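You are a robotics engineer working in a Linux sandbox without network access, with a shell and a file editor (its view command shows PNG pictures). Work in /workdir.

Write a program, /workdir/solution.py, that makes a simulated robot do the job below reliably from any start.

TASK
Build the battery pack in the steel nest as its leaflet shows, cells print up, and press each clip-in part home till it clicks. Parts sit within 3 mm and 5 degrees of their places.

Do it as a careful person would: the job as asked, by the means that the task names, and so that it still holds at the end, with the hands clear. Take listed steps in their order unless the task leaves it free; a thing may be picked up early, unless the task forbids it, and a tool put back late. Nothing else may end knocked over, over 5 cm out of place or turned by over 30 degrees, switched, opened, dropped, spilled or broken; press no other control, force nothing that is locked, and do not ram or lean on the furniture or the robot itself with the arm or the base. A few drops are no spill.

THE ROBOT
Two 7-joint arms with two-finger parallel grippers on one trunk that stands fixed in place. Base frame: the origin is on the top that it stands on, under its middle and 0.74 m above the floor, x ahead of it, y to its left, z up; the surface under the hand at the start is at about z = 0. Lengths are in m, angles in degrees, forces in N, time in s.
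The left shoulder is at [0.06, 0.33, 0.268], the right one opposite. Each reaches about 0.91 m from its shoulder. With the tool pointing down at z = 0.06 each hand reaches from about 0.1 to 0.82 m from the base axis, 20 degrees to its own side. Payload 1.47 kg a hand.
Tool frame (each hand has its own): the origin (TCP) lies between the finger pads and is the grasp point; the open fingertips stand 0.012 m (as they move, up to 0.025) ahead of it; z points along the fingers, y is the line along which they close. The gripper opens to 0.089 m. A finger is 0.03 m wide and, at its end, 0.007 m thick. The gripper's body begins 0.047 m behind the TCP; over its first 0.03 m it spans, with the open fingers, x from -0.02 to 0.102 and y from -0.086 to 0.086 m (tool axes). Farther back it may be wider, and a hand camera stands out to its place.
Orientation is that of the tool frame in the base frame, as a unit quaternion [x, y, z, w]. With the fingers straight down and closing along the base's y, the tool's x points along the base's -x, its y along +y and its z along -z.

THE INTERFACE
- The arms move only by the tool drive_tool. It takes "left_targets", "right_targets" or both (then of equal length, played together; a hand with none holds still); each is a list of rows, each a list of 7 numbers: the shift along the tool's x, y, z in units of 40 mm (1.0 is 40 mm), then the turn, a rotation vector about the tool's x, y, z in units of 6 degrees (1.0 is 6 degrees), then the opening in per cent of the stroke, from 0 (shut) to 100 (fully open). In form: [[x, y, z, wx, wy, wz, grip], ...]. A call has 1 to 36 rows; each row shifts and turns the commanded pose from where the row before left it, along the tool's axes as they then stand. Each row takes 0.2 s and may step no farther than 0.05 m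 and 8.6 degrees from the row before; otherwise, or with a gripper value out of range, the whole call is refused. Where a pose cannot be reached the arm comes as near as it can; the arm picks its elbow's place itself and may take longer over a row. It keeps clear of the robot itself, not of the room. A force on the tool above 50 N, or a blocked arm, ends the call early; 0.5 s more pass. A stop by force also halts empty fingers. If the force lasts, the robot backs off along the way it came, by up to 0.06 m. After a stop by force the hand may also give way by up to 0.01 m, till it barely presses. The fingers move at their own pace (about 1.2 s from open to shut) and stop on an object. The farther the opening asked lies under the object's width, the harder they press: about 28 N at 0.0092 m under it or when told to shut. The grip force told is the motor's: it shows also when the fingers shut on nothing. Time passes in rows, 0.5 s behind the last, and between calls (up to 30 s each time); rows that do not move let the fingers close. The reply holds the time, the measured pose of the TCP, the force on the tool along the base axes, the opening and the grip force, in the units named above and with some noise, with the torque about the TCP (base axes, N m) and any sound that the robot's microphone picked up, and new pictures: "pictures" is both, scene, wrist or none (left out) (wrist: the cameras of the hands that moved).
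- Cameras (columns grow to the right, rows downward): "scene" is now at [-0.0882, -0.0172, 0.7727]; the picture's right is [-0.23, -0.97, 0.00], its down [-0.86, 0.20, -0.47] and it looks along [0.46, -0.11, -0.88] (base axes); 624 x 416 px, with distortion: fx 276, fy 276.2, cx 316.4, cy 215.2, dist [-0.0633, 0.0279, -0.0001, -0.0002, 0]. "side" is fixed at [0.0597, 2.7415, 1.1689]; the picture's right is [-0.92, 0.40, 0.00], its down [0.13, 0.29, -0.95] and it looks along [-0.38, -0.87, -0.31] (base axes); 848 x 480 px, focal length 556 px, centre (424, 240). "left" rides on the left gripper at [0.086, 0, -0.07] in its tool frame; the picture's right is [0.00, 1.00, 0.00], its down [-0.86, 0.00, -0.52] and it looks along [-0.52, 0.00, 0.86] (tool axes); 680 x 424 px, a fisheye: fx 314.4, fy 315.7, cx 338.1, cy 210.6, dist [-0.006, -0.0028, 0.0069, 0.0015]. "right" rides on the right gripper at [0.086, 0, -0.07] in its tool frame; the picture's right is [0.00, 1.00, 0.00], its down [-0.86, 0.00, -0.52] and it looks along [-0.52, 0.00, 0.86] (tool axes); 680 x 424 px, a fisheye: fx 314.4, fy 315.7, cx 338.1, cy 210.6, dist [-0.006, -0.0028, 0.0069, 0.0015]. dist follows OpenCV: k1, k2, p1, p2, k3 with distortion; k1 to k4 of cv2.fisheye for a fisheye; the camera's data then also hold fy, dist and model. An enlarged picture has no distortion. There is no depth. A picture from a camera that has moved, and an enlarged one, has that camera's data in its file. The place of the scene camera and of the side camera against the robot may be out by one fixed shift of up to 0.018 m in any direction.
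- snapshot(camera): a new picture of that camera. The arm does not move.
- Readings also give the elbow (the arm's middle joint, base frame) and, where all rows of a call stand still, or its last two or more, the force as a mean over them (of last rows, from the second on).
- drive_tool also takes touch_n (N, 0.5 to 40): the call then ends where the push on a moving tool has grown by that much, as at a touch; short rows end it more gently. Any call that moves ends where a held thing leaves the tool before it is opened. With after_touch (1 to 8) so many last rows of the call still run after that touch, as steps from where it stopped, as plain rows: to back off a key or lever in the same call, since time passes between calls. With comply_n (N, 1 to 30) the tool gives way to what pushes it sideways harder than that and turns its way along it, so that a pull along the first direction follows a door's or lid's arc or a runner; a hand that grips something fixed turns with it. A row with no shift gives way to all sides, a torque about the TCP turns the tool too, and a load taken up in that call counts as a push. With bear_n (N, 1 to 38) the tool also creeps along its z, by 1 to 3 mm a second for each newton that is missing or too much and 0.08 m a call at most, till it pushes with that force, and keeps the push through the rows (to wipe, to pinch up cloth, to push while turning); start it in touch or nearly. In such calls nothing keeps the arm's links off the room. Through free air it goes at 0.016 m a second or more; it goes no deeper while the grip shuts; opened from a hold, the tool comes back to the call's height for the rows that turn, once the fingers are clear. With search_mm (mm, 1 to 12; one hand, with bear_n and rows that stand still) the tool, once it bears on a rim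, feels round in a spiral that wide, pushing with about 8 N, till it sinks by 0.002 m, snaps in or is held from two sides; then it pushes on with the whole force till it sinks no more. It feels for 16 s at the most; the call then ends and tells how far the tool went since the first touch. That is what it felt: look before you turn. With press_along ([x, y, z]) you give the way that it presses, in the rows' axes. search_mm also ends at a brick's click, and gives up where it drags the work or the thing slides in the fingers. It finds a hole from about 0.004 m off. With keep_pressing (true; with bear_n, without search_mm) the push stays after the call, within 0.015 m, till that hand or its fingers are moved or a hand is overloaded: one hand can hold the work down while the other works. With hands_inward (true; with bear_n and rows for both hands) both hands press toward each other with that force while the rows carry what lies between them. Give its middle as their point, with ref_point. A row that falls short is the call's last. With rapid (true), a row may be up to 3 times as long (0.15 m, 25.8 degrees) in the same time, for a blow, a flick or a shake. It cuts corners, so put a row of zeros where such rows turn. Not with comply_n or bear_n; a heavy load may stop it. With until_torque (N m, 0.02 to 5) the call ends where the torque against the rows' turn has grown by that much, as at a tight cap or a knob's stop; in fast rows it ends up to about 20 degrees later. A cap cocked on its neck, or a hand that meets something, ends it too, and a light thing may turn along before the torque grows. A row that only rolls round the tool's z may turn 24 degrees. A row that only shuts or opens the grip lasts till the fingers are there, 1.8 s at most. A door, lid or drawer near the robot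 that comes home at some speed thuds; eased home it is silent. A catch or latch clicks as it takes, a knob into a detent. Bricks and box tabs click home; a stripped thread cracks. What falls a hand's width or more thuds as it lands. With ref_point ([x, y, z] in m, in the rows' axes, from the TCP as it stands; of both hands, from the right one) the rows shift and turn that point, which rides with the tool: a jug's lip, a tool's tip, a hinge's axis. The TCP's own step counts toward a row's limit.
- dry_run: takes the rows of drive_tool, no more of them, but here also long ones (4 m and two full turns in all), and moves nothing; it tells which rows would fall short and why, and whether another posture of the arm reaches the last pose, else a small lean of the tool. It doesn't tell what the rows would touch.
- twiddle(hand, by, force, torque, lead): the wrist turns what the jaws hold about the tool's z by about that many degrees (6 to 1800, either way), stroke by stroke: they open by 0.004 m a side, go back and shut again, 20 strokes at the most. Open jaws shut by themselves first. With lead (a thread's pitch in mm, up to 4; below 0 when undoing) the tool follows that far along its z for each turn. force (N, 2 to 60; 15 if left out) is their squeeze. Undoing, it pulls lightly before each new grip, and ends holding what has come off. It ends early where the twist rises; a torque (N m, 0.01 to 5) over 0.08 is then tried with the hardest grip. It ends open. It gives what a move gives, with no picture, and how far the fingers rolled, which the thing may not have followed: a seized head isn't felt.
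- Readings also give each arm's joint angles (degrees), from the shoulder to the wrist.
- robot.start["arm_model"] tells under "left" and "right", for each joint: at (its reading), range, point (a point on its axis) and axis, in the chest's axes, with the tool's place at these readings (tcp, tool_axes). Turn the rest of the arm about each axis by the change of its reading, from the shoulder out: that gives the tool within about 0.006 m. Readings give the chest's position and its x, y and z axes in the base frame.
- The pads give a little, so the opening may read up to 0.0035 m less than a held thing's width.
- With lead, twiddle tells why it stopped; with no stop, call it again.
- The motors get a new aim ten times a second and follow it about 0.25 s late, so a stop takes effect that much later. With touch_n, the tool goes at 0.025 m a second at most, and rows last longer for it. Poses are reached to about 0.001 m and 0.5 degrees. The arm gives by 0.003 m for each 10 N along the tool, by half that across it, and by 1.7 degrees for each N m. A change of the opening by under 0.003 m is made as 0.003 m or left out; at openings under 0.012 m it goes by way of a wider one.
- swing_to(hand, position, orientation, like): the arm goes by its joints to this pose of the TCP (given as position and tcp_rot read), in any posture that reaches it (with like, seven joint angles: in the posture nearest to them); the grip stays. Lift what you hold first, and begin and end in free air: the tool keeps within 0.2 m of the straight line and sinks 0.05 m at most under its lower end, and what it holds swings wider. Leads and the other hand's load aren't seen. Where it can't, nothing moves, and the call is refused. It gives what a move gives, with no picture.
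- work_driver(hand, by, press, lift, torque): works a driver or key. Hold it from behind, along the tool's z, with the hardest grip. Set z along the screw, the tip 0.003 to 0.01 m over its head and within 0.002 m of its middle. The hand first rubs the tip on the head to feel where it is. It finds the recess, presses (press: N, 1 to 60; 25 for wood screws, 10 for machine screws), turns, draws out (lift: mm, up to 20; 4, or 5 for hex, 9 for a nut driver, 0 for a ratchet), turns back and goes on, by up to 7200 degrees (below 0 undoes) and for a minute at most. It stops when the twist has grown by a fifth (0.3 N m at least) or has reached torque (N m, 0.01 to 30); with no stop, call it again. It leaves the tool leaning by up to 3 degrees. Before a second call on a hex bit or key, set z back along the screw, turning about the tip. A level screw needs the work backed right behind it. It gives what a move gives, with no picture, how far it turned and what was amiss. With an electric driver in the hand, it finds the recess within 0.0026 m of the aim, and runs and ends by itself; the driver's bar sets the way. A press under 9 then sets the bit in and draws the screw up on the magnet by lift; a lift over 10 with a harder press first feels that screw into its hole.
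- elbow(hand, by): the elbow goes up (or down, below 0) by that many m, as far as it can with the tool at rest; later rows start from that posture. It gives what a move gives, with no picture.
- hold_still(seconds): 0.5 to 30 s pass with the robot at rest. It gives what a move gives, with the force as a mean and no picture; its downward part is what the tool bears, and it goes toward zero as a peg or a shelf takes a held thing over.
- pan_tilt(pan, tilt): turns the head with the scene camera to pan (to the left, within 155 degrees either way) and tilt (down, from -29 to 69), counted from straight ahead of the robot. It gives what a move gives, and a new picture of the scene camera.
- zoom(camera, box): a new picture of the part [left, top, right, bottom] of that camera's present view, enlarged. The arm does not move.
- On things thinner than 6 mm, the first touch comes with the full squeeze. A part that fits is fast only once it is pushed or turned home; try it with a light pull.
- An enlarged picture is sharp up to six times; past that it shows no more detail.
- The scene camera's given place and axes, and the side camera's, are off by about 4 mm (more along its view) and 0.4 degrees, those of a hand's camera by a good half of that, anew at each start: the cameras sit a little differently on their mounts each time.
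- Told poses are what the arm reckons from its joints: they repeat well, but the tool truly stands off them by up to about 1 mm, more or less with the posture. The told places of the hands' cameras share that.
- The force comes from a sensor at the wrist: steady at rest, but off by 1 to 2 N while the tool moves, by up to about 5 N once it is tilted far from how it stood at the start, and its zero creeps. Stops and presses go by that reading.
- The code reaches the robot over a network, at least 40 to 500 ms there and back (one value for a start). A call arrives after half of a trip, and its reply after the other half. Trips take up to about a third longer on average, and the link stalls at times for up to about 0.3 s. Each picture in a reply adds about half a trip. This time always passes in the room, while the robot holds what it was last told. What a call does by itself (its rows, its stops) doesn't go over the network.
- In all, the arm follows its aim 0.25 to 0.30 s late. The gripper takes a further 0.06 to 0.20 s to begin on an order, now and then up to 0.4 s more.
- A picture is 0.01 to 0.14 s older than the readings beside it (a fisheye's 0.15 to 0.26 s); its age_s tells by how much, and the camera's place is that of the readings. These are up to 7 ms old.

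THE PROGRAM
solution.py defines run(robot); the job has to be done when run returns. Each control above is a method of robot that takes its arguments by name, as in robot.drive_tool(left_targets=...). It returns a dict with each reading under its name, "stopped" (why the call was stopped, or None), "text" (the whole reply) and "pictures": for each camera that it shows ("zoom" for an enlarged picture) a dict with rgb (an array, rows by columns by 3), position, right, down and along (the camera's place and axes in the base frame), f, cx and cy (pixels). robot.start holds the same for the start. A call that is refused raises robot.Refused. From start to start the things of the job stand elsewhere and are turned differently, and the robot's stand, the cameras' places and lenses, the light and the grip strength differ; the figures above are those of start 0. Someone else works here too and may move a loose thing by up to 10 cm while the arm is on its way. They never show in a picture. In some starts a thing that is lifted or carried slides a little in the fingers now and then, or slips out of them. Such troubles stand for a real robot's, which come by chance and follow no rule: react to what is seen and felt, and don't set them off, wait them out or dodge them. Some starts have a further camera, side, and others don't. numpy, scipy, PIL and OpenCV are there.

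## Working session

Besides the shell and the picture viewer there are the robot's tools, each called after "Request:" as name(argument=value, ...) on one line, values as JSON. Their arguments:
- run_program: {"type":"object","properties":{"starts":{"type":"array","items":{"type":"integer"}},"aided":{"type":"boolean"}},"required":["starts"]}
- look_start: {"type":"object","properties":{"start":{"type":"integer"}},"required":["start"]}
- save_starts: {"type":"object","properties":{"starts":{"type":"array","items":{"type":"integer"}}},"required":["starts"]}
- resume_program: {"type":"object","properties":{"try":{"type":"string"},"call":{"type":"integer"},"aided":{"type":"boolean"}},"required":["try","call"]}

Start 0 reads:
clock: 0.0
left_position: [0.3899, 0.0333, 0.2833]
left_tcp_rot: [0.0, 1.0, 0.0, 0.0]
left_wrist_force: [-0.1, 0.0, -0.1]
left_torque: [0.0, -0.01, 0.0]
left_opening: 0.0888
left_grasp_force: 0.2
left_joint angles: [32.5, -6.7, 9.0, 115.1, 1.1, 71.5, -138.9]
left_elbow: [0.0699, 0.314, 0.565]
right_position: [0.4596, -0.4464, 0.257]
right_tcp_rot: [0.0, 1.0, 0.001, 0.0]
right_wrist_force: [-0.1, -0.1, -0.1]
right_torque: [0.01, -0.01, 0.0]
right_opening: 0.0888
right_grasp_force: 0.0
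right_joint angles: [-73.3, -18.8, 51.2, 123.6, 15.6, 69.2, 150.7]
right_elbow: [0.0808, -0.2581, 0.556]
chest position: [0.0, -0.0001, 0.2681]
chest axes: [[1.0, 0.0004, 0.0], [-0.0004, 1.0, 0.0], [0.0, 0.0, 1.0]]
head pan, tilt: [-13.4, 61.7]
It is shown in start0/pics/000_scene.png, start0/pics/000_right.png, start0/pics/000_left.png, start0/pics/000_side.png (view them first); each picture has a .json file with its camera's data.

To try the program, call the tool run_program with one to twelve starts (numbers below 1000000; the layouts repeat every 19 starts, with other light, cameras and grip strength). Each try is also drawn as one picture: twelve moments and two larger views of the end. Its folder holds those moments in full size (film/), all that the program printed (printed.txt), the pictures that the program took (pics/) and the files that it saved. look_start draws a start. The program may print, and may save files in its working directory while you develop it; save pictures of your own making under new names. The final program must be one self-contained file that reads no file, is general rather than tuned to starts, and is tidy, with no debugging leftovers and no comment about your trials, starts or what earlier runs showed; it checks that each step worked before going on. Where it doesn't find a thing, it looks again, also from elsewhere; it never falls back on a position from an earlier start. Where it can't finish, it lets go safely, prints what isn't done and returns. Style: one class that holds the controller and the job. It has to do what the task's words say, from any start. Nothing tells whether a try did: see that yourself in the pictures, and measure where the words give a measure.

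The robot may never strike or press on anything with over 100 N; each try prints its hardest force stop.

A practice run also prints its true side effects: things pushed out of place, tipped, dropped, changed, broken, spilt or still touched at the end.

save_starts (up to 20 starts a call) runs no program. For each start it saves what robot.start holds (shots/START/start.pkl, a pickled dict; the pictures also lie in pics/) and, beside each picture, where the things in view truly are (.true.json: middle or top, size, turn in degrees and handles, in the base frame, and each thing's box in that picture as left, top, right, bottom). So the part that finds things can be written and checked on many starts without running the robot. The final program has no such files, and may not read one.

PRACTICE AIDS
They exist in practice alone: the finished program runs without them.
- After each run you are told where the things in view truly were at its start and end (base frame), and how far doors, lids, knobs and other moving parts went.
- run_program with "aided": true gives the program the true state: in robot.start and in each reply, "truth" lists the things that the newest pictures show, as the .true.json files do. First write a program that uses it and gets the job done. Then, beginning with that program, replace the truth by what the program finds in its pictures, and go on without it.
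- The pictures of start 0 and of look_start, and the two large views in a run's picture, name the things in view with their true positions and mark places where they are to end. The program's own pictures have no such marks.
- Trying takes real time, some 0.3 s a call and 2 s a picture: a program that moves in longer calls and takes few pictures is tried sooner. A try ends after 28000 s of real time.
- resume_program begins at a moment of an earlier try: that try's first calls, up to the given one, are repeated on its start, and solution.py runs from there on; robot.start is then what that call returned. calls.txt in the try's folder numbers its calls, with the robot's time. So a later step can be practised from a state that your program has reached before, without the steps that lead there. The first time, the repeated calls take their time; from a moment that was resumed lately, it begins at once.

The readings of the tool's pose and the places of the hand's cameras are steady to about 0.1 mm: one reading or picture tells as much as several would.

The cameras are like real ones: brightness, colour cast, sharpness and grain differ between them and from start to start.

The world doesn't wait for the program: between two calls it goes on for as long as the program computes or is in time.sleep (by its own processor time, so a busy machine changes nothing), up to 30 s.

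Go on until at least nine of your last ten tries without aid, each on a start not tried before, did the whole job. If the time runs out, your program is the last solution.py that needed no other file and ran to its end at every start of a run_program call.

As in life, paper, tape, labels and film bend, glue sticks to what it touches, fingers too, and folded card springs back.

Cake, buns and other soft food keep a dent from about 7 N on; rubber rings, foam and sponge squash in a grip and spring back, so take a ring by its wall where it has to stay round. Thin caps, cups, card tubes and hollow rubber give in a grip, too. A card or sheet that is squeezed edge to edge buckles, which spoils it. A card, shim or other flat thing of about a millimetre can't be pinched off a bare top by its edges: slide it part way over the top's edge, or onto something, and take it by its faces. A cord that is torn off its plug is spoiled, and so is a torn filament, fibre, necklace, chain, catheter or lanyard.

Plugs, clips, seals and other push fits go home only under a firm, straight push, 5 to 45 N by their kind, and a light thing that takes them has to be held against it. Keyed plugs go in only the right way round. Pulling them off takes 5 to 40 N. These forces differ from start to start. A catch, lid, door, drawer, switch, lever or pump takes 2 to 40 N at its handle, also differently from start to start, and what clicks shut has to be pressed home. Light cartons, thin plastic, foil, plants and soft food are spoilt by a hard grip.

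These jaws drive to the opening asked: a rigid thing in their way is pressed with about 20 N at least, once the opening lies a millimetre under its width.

```bash
cd /workdir; ls -laR . | head -50; cat start0/pics/*.json; nproc; free -g; python3 -V; python3 -c "import cv2,scipy,numpy;print(cv2.__version__,scipy.__version__,numpy.__version__)"
```

```text
.:
total 16
drwxr-xr-x  4 agent agent 4096 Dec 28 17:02 .
drwxr-xr-x 22 root  root  4096 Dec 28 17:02 ..
drwxr-xr-x  2 agent agent 4096 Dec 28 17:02 pics
drwxr-xr-x  3 agent agent 4096 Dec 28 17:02 start0

./pics:
total 8
drwxr-xr-x 2 agent agent 4096 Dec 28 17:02 .
drwxr-xr-x 4 agent agent 4096 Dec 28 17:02 ..

./start0:
total 12
drwxr-xr-x 3 agent agent 4096 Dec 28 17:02 .
drwxr-xr-x 4 agent agent 4096 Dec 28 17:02 ..
drwxr-xr-x 2 agent agent 4096 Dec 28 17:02 pics

./start0/pics:
total 1836
drwxr-xr-x 2 agent agent   4096 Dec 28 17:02 .
drwxr-xr-x 3 agent agent   4096 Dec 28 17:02 ..
-rw-r--r-- 1 agent agent    273 Jan  1  1970 000_left.json
-rw-r--r-- 1 agent agent 368651 Jan  1  1970 000_left.png
-rw-r--r-- 1 agent agent    271 Jan  1  1970 000_right.json
-rw-r--r-- 1 agent agent 423684 Jan  1  1970 000_right.png
-rw-r--r-- 1 agent agent    281 Jan  1  1970 000_scene.json
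-rw-r--r-- 1 agent agent 424588 Jan  1  1970 000_scene.png
-rw-r--r-- 1 agent agent    198 Jan  1  1970 000_side.json
-rw-r--r-- 1 agent agent 629798 Jan  1  1970 000_side.png
{"position": [0.3049, 0.0334, 0.3531], "right": [0.0016, 1.0, -0.0006], "down": [0.8556, -0.0011, 0.5176], "along": [0.5176, -0.0013, -0.8556], "f": 314.4, "cx": 338.1, "cy": 210.6, "fy": 315.7, "dist": [-0.006, -0.0028, 0.0069, 0.0015], "model": "fisheye", "age_s": 0.187}{"position": [0.3733, -0.447, 0.3264], "right": [0.0012, 1.0, 0.0013], "down": [0.8562, -0.0018, 0.5166], "along": [0.5167, 0.0005, -0.8562], "f": 314.4, "cx": 338.1, "cy": 210.6, "fy": 315.7, "dist": [-0.006, -0.0028, 0.0069, 0.0015], "model": "fisheye", "age_s": 0.182}{"position": [-0.0882, -0.0172, 0.7727], "right": [-0.2316, -0.9728, 0.0], "down": [-0.8565, 0.2039, -0.4742], "along": [0.4613, -0.1098, -0.8804], "f": 276.0, "cx": 316.4, "cy": 215.2, "fy": 276.2, "dist": [-0.0633, 0.0279, -0.0001, -0.0002, 0], "model": "radial", "age_s": 0.035}{"position": [0.0597, 2.7415, 1.1689], "right": [-0.9157, 0.4019, 0.0], "down": [0.1252, 0.2851, -0.9503], "along": [-0.3819, -0.8701, -0.3114], "f": 555.9, "cx": 424.0, "cy": 240.0, "age_s": 0.085}2
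               total        used        free      shared  buff/cache   available
Mem:               3           0           3           0           0           3
Swap:              0           0           0
Python 3.13.15
4.12.0 1.16.1 2.3.5
```

View /workdir/start0/pics/000_scene.png

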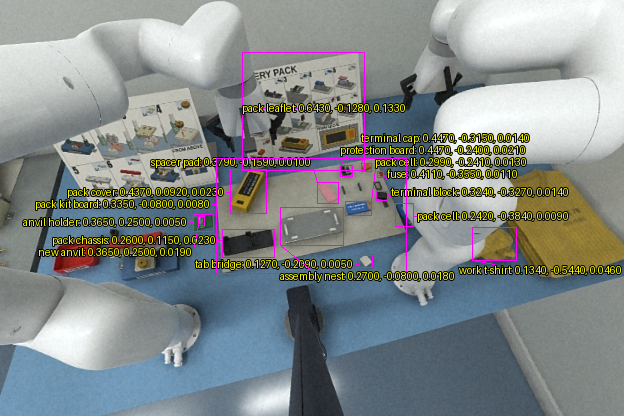

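View /workdir/start0/pics/000_right.png

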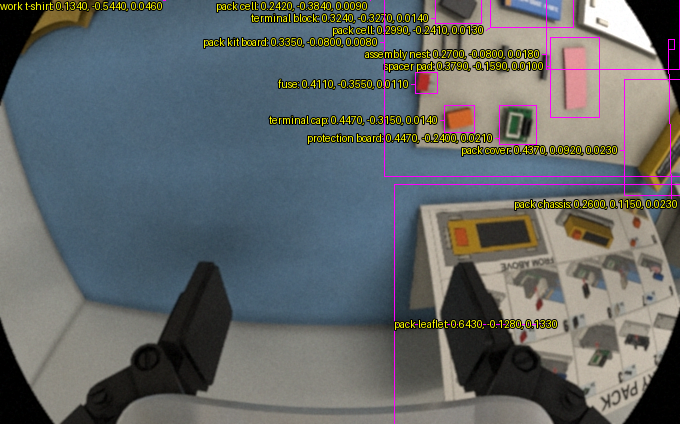

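View /workdir/start0/pics/000_left.png

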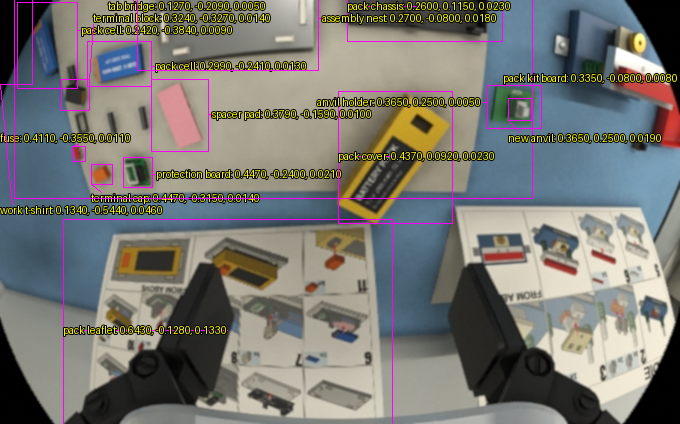

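View /workdir/start0/pics/000_side.png

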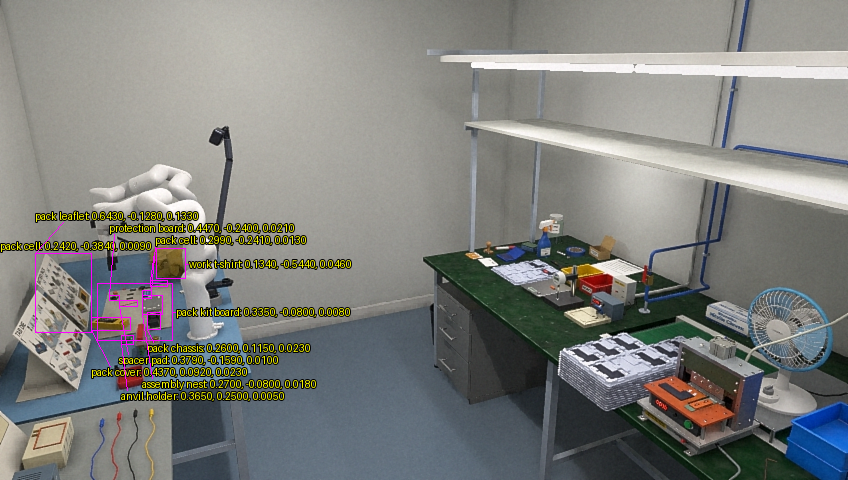

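Request:
save_starts(starts=[0,1,2,3,4,5,6,7,8,9,10,11,12,13,14,15,16,17,18])

```text
shots/0: start.pkl, pics/000_scene.true.json, pics/000_right.true.json, pics/000_left.true.json, pics/000_side.true.json
shots/1: start.pkl, pics/000_scene.true.json, pics/000_right.true.json, pics/000_left.true.json, pics/000_side.true.json
shots/2: start.pkl, pics/000_scene.true.json, pics/000_right.true.json, pics/000_left.true.json, pics/000_side.true.json
shots/3: start.pkl, pics/000_scene.true.json, pics/000_right.true.json, pics/000_left.true.json, pics/000_side.true.json
shots/4: start.pkl, pics/000_scene.true.json, pics/000_right.true.json, pics/000_left.true.json, pics/000_side.true.json
shots/5: start.pkl, pics/000_scene.true.json, pics/000_right.true.json, pics/000_left.true.json, pics/000_side.true.json
shots/6: start.pkl, pics/000_scene.true.json, pics/000_right.true.json, pics/000_left.true.json, pics/000_side.true.json
shots/7: start.pkl, pics/000_scene.true.json, pics/000_right.true.json, pics/000_left.true.json, pics/000_side.true.json
shots/8: start.pkl, pics/000_scene.true.json, pics/000_right.true.json, pics/000_left.true.json, pics/000_side.true.json
shots/9: start.pkl, pics/000_scene.true.json, pics/000_right.true.json, pics/000_left.true.json, pics/000_side.true.json
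shots/10: start.pkl, pics/000_scene.true.json, pics/000_right.true.json, pics/000_left.true.json, pics/000_side.true.json
shots/11: start.pkl, pics/000_scene.true.json, pics/000_right.true.json, pics/000_left.true.json, pics/000_side.true.json
shots/12: start.pkl, pics/000_scene.true.json, pics/000_right.true.json, pics/000_left.true.json, pics/000_side.true.json
shots/13: start.pkl, pics/000_scene.true.json, pics/000_right.true.json, pics/000_left.true.json, pics/000_side.true.json
shots/14: start.pkl, pics/000_scene.true.json, pics/000_right.true.json, pics/000_left.true.json, pics/000_side.true.json
shots/15: start.pkl, pics/000_scene.true.json, pics/000_right.true.json, pics/000_left.true.json, pics/000_side.true.json
shots/16: start.pkl, pics/000_scene.true.json, pics/000_right.true.json, pics/000_left.true.json, pics/000_side.true.json
shots/17: start.pkl, pics/000_scene.true.json, pics/000_right.true.json, pics/000_left.true.json, pics/000_side.true.json
shots/18: start.pkl, pics/000_scene.true.json, pics/000_right.true.json, pics/000_left.true.json, pics/000_side.true.json
```

```bash
cd /workdir; ls shots/0 shots/0/pics; cat shots/0/pics/000_scene.true.json; echo; python3 -c "
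import pickle
d=pickle.load(open('shots/0/start.pkl','rb'))
for k,v in d.items():
    if k=='pictures':
        for c,p in v.items(): print(c,{a:(b.shape if a=='rgb' else b) for a,b in p.items()})
    else: print(k,':',v)
"
```

```text
shots/0:
pics
start.pkl

shots/0/pics:
000_left.json
000_left.png
000_left.true.json
000_right.json
000_right.png
000_right.true.json
000_scene.json
000_scene.png
000_scene.true.json
000_side.json
000_side.png
000_side.true.json
{"time_s": 0.0, "things": [{"name": "pack chassis", "centre": [0.26, 0.115, 0.023], "size": [0.146, 0.054, 0.03], "yaw": -90.0, "tilt": 0, "foot_top_z": [0.008, 0.038], "box": [222, 229, 274, 257]}, {"name": "pack cell", "centre": [0.242, -0.384, 0.009], "size": [0.082, 0.036, 0.01], "yaw": -169.0, "tilt": 14, "foot_top_z": [0.0, 0.019], "box": [395, 203, 413, 226]}, {"name": "spacer pad", "centre": [0.379, -0.159, 0.01], "size": [0.076, 0.036, 0.004], "yaw": -165.0, "tilt": 0, "foot_top_z": [0.008, 0.012], "box": [317, 182, 338, 203]}, {"name": "pack cell", "centre": [0.299, -0.241, 0.013], "size": [0.082, 0.036, 0.01], "yaw": -90.0, "tilt": 0, "foot_top_z": [0.008, 0.019], "box": [345, 201, 371, 215]}, {"name": "protection board", "centre": [0.447, -0.24, 0.021], "size": [0.034, 0.041, 0.01], "yaw": -90.0, "tilt": 0, "foot_top_z": [0.016, 0.026], "box": [340, 165, 352, 176]}, {"name": "tab bridge", "centre": [0.127, -0.209, 0.005], "size": [0.01, 0.028, 0.023], "yaw": 111.0, "tilt": 90, "foot_top_z": [0.0, 0.01], "box": [359, 255, 372, 267]}, {"name": "terminal block", "centre": [0.324, -0.327, 0.014], "size": [0.012, 0.022, 0.033], "yaw": 154.0, "tilt": 90, "foot_top_z": [0.008, 0.02], "box": [376, 191, 387, 200]}, {"name": "fuse", "centre": [0.411, -0.355, 0.011], "size": [0.005, 0.019, 0.018], "yaw": -96.0, "tilt":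 90, "foot_top_z": [0.008, 0.013], "box": [377, 171, 383, 177]}, {"name": "pack cover", "centre": [0.437, 0.092, 0.023], "size": [0.146, 0.054, 0.03], "yaw": 149.0, "tilt": 0, "foot_top_z": [0.008, 0.038], "box": [230, 169, 266, 213]}, {"name": "terminal cap", "centre": [0.447, -0.315, 0.014], "size": [0.018, 0.028, 0.011], "yaw": 17.0, "tilt": 0, "foot_top_z": [0.008, 0.019], "box": [361, 163, 371, 171]}, {"name": "pack kit board", "centre": [0.335, -0.08, 0.008], "size": [0.56, 0.3, 0.016], "yaw": -90.0, "tilt": 0, "foot_top_z": [0.0, 0.016], "box": [216, 158, 406, 273]}, {"name": "assembly nest", "centre": [0.27, -0.08, 0.018], "size": [0.176, 0.084, 0.02], "yaw": -90.0, "tilt": 0, "foot_top_z": [0.008, 0.028], "box": [280, 207, 343, 245]}, {"name": "new anvil", "centre": [0.365, 0.25, 0.019], "size": [0.014, 0.02, 0.028], "yaw": -90.0, "tilt": 0, "foot_top_z": [0.005, 0.033], "box": [198, 216, 204, 225]}, {"name": "anvil holder", "centre": [0.365, 0.25, 0.005], "size": [0.06, 0.044, 0.01], "yaw": -90.0, "tilt": 0, "foot_top_z": [0.0, 0.01], "box": [193, 214, 213, 231]}, {"name": "pack leaflet", "centre": [0.643, -0.128, 0.133], "size": [0.42, 0.193, 0.265], "yaw": -86.0, "tilt": 0, "foot_top_z": [0.0, 0.265], "box": [242, 52, 364, 170]}, {"name": "work t-shirt", "centre": [0.134, -0.544, 0.046], "corners": [[0.033, -0.638, 0.014], [0.229, -0.624, 0.005], [0.251, -0.498, 0.009], [0.049, -0.457, 0.07]], "top_z": 0.141, "own_corners": [[0.092, -0.641, 0.002], [0.11, -0.61, 0.002], [0.174, -0.641, 0.031], [0.16, -0.639, 0.004]], "lies_open": 0.12, "neck": [0.156, -0.485, 0.079], "box": [472, 227, 516, 260]}]}
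stopped : None
text : clock: 0.0
left_position: [0.3899, 0.0333, 0.2833]
left_tcp_rot: [0.0, 1.0, 0.0, 0.0]
left_wrist_force: [-0.1, 0.0, -0.1]
left_torque: [0.0, -0.01, 0.0]
left_opening: 0.0888
left_grasp_force: 0.2
left_joint angles: [32.5, -6.7, 9.0, 115.1, 1.1, 71.5, -138.9]
left_elbow: [0.0699, 0.314, 0.565]
right_position: [0.4596, -0.4464, 0.257]
right_tcp_rot: [0.0, 1.0, 0.001, 0.0]
right_wrist_force: [-0.1, -0.1, -0.1]
right_torque: [0.01, -0.01, 0.0]
right_opening: 0.0888
right_grasp_force: 0.0
right_joint angles: [-73.3, -18.8, 51.2, 123.6, 15.6, 69.2, 150.7]
right_elbow: [0.0808, -0.2581, 0.556]
chest position: [0.0, -0.0001, 0.2681]
chest axes: [[1.0, 0.0004, 0.0], [-0.0004, 1.0, 0.0], [0.0, 0.0, 1.0]]
head pan, tilt: [-13.4, 61.7]
clock : 0.0
left_position : [0.3899, 0.0333, 0.2833]
left_tcp_rot : [0.0, 1.0, 0.0, 0.0]
left_wrist_force : [-0.1, 0.0, -0.1]
left_torque : [0.0, -0.01, 0.0]
left_opening : 0.0888
left_grasp_force : 0.2
left_joint angles : [32.5, -6.7, 9.0, 115.1, 1.1, 71.5, -138.9]
left_elbow : [0.0699, 0.314, 0.565]
right_position : [0.4596, -0.4464, 0.257]
right_tcp_rot : [0.0, 1.0, 0.001, 0.0]
right_wrist_force : [-0.1, -0.1, -0.1]
right_torque : [0.01, -0.01, 0.0]
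right_opening : 0.0888
right_grasp_force : 0.0
right_joint angles : [-73.3, -18.8, 51.2, 123.6, 15.6, 69.2, 150.7]
right_elbow : [0.0808, -0.2581, 0.556]
chest position : [0.0, -0.0001, 0.2681]
chest axes : [[1.0, 0.0004, 0.0], [-0.0004, 1.0, 0.0], [0.0, 0.0, 1.0]]
head pan, tilt : [-13.4, 61.7]
scene {'position': array([-0.0882, -0.0172,  0.7727]), 'right': array([-0.2316, -0.9728,  0.    ]), 'down': array([-0.8565,  0.2039, -0.4742]), 'along': array([ 0.4613, -0.1098, -0.8804]), 'f': 276.0, 'cx': 316.4, 'cy': 215.2, 'fy': 276.2, 'dist': array([-0.0633,  0.0279, -0.0001, -0.0002,  0.    ]), 'model': 'radial', 'age_s': 0.035, 'rgb': (416, 624, 3)}
right {'position': array([ 0.3733, -0.447 ,  0.3264]), 'right': array([0.0012, 1.    , 0.0013]), 'down': array([ 0.8562, -0.0018,  0.5166]), 'along': array([ 5.167e-01,  5.000e-04, -8.562e-01]), 'f': 314.4, 'cx': 338.1, 'cy': 210.6, 'fy': 315.7, 'dist': array([-0.006 , -0.0028,  0.0069,  0.0015]), 'model': 'fisheye', 'age_s': 0.182, 'rgb': (424, 680, 3)}
left {'position': array([0.3049, 0.0334, 0.3531]), 'right': array([ 1.6e-03,  1.0e+00, -6.0e-04]), 'down': array([ 0.8556, -0.0011,  0.5176]), 'along': array([ 0.5176, -0.0013, -0.8556]), 'f': 314.4, 'cx': 338.1, 'cy': 210.6, 'fy': 315.7, 'dist': array([-0.006 , -0.0028,  0.0069,  0.0015]), 'model': 'fisheye', 'age_s': 0.187, 'rgb': (424, 680, 3)}
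side {'position': array([0.0597, 2.7415, 1.1689]), 'right': array([-0.9157,  0.4019,  0.    ]), 'down': array([ 0.1252,  0.2851, -0.9503]), 'along': array([-0.3819, -0.8701, -0.3114]), 'f': 555.9, 'cx': 424.0, 'cy': 240.0, 'age_s': 0.085, 'rgb': (480, 848, 3)}
arm_model : {'left': {'at': [32.52, -6.71, 8.96, 115.09, 1.1, 71.51, -138.94], 'range': [[-175.0, 175.0], [-116.0, 118.0], [-175.0, 175.0], [-3.0, 181.0], [-175.0, 175.0], [-95.0, 178.0], [-175.0, 175.0]], 'point': [[0.06, 0.33, 0.0], [0.06, 0.33, 0.0], [0.0311, 0.3484, 0.291], [0.0702, 0.3138, 0.2971], [0.3326, 0.0831, 0.2621], [0.3326, 0.0831, 0.2621], [0.3899, 0.0332, 0.1652]], 'axis': [[0.0, 0.0, -1.0], [0.5376, 0.8432, 0.0], [0.0985, -0.0628, -0.9932], [0.6615, 0.7497, 0.0182], [-0.7151, 0.6232, 0.3166], [0.657, 0.7539, 0.0001], [-0.0004, 0.0003, 1.0]], 'slides': [False, False, False, False, False, False, False], 'tcp': [0.39, 0.0331, 0.0154], 'tool_axes': [[-1.0, 0.0003, -0.0004], [0.0003, 1.0, -0.0003], [0.0004, -0.0003, -1.0]]}, 'right': {'at': [-73.31, -18.77, 51.17, 123.61, 15.6, 69.21, 150.66], 'range': [[-175.0, 175.0], [-116.0, 118.0], [-175.0, 175.0], [-3.0, 181.0], [-175.0, 175.0], [-95.0, 178.0], [-175.0, 175.0]], 'point': [[0.06, -0.33, 0.0], [0.06, -0.33, 0.0], [0.0329, -0.2397, 0.2775], [0.0811, -0.2578, 0.288], [0.3934, -0.4095, 0.2359], [0.3934, -0.4095, 0.2359], [0.4596, -0.4467, 0.1388]], 'axis': [[0.0, 0.0, 1.0], [0.9579, 0.2872, 0.0], [-0.0924, 0.3082, 0.9468], [0.3887, 0.8866, -0.2507], [0.8146, -0.4578, -0.3561], [0.4902, 0.8716, 0.0007], [-0.0007, 0.0012, -1.0]], 'slides': [False, False, False, False, False, False, False], 'tcp': [0.4595, -0.4465, -0.011], 'tool_axes': [[-1.0, 0.0002, 0.0007], [0.0002, 1.0, 0.0012], [-0.0007, 0.0012, -1.0]]}}
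```

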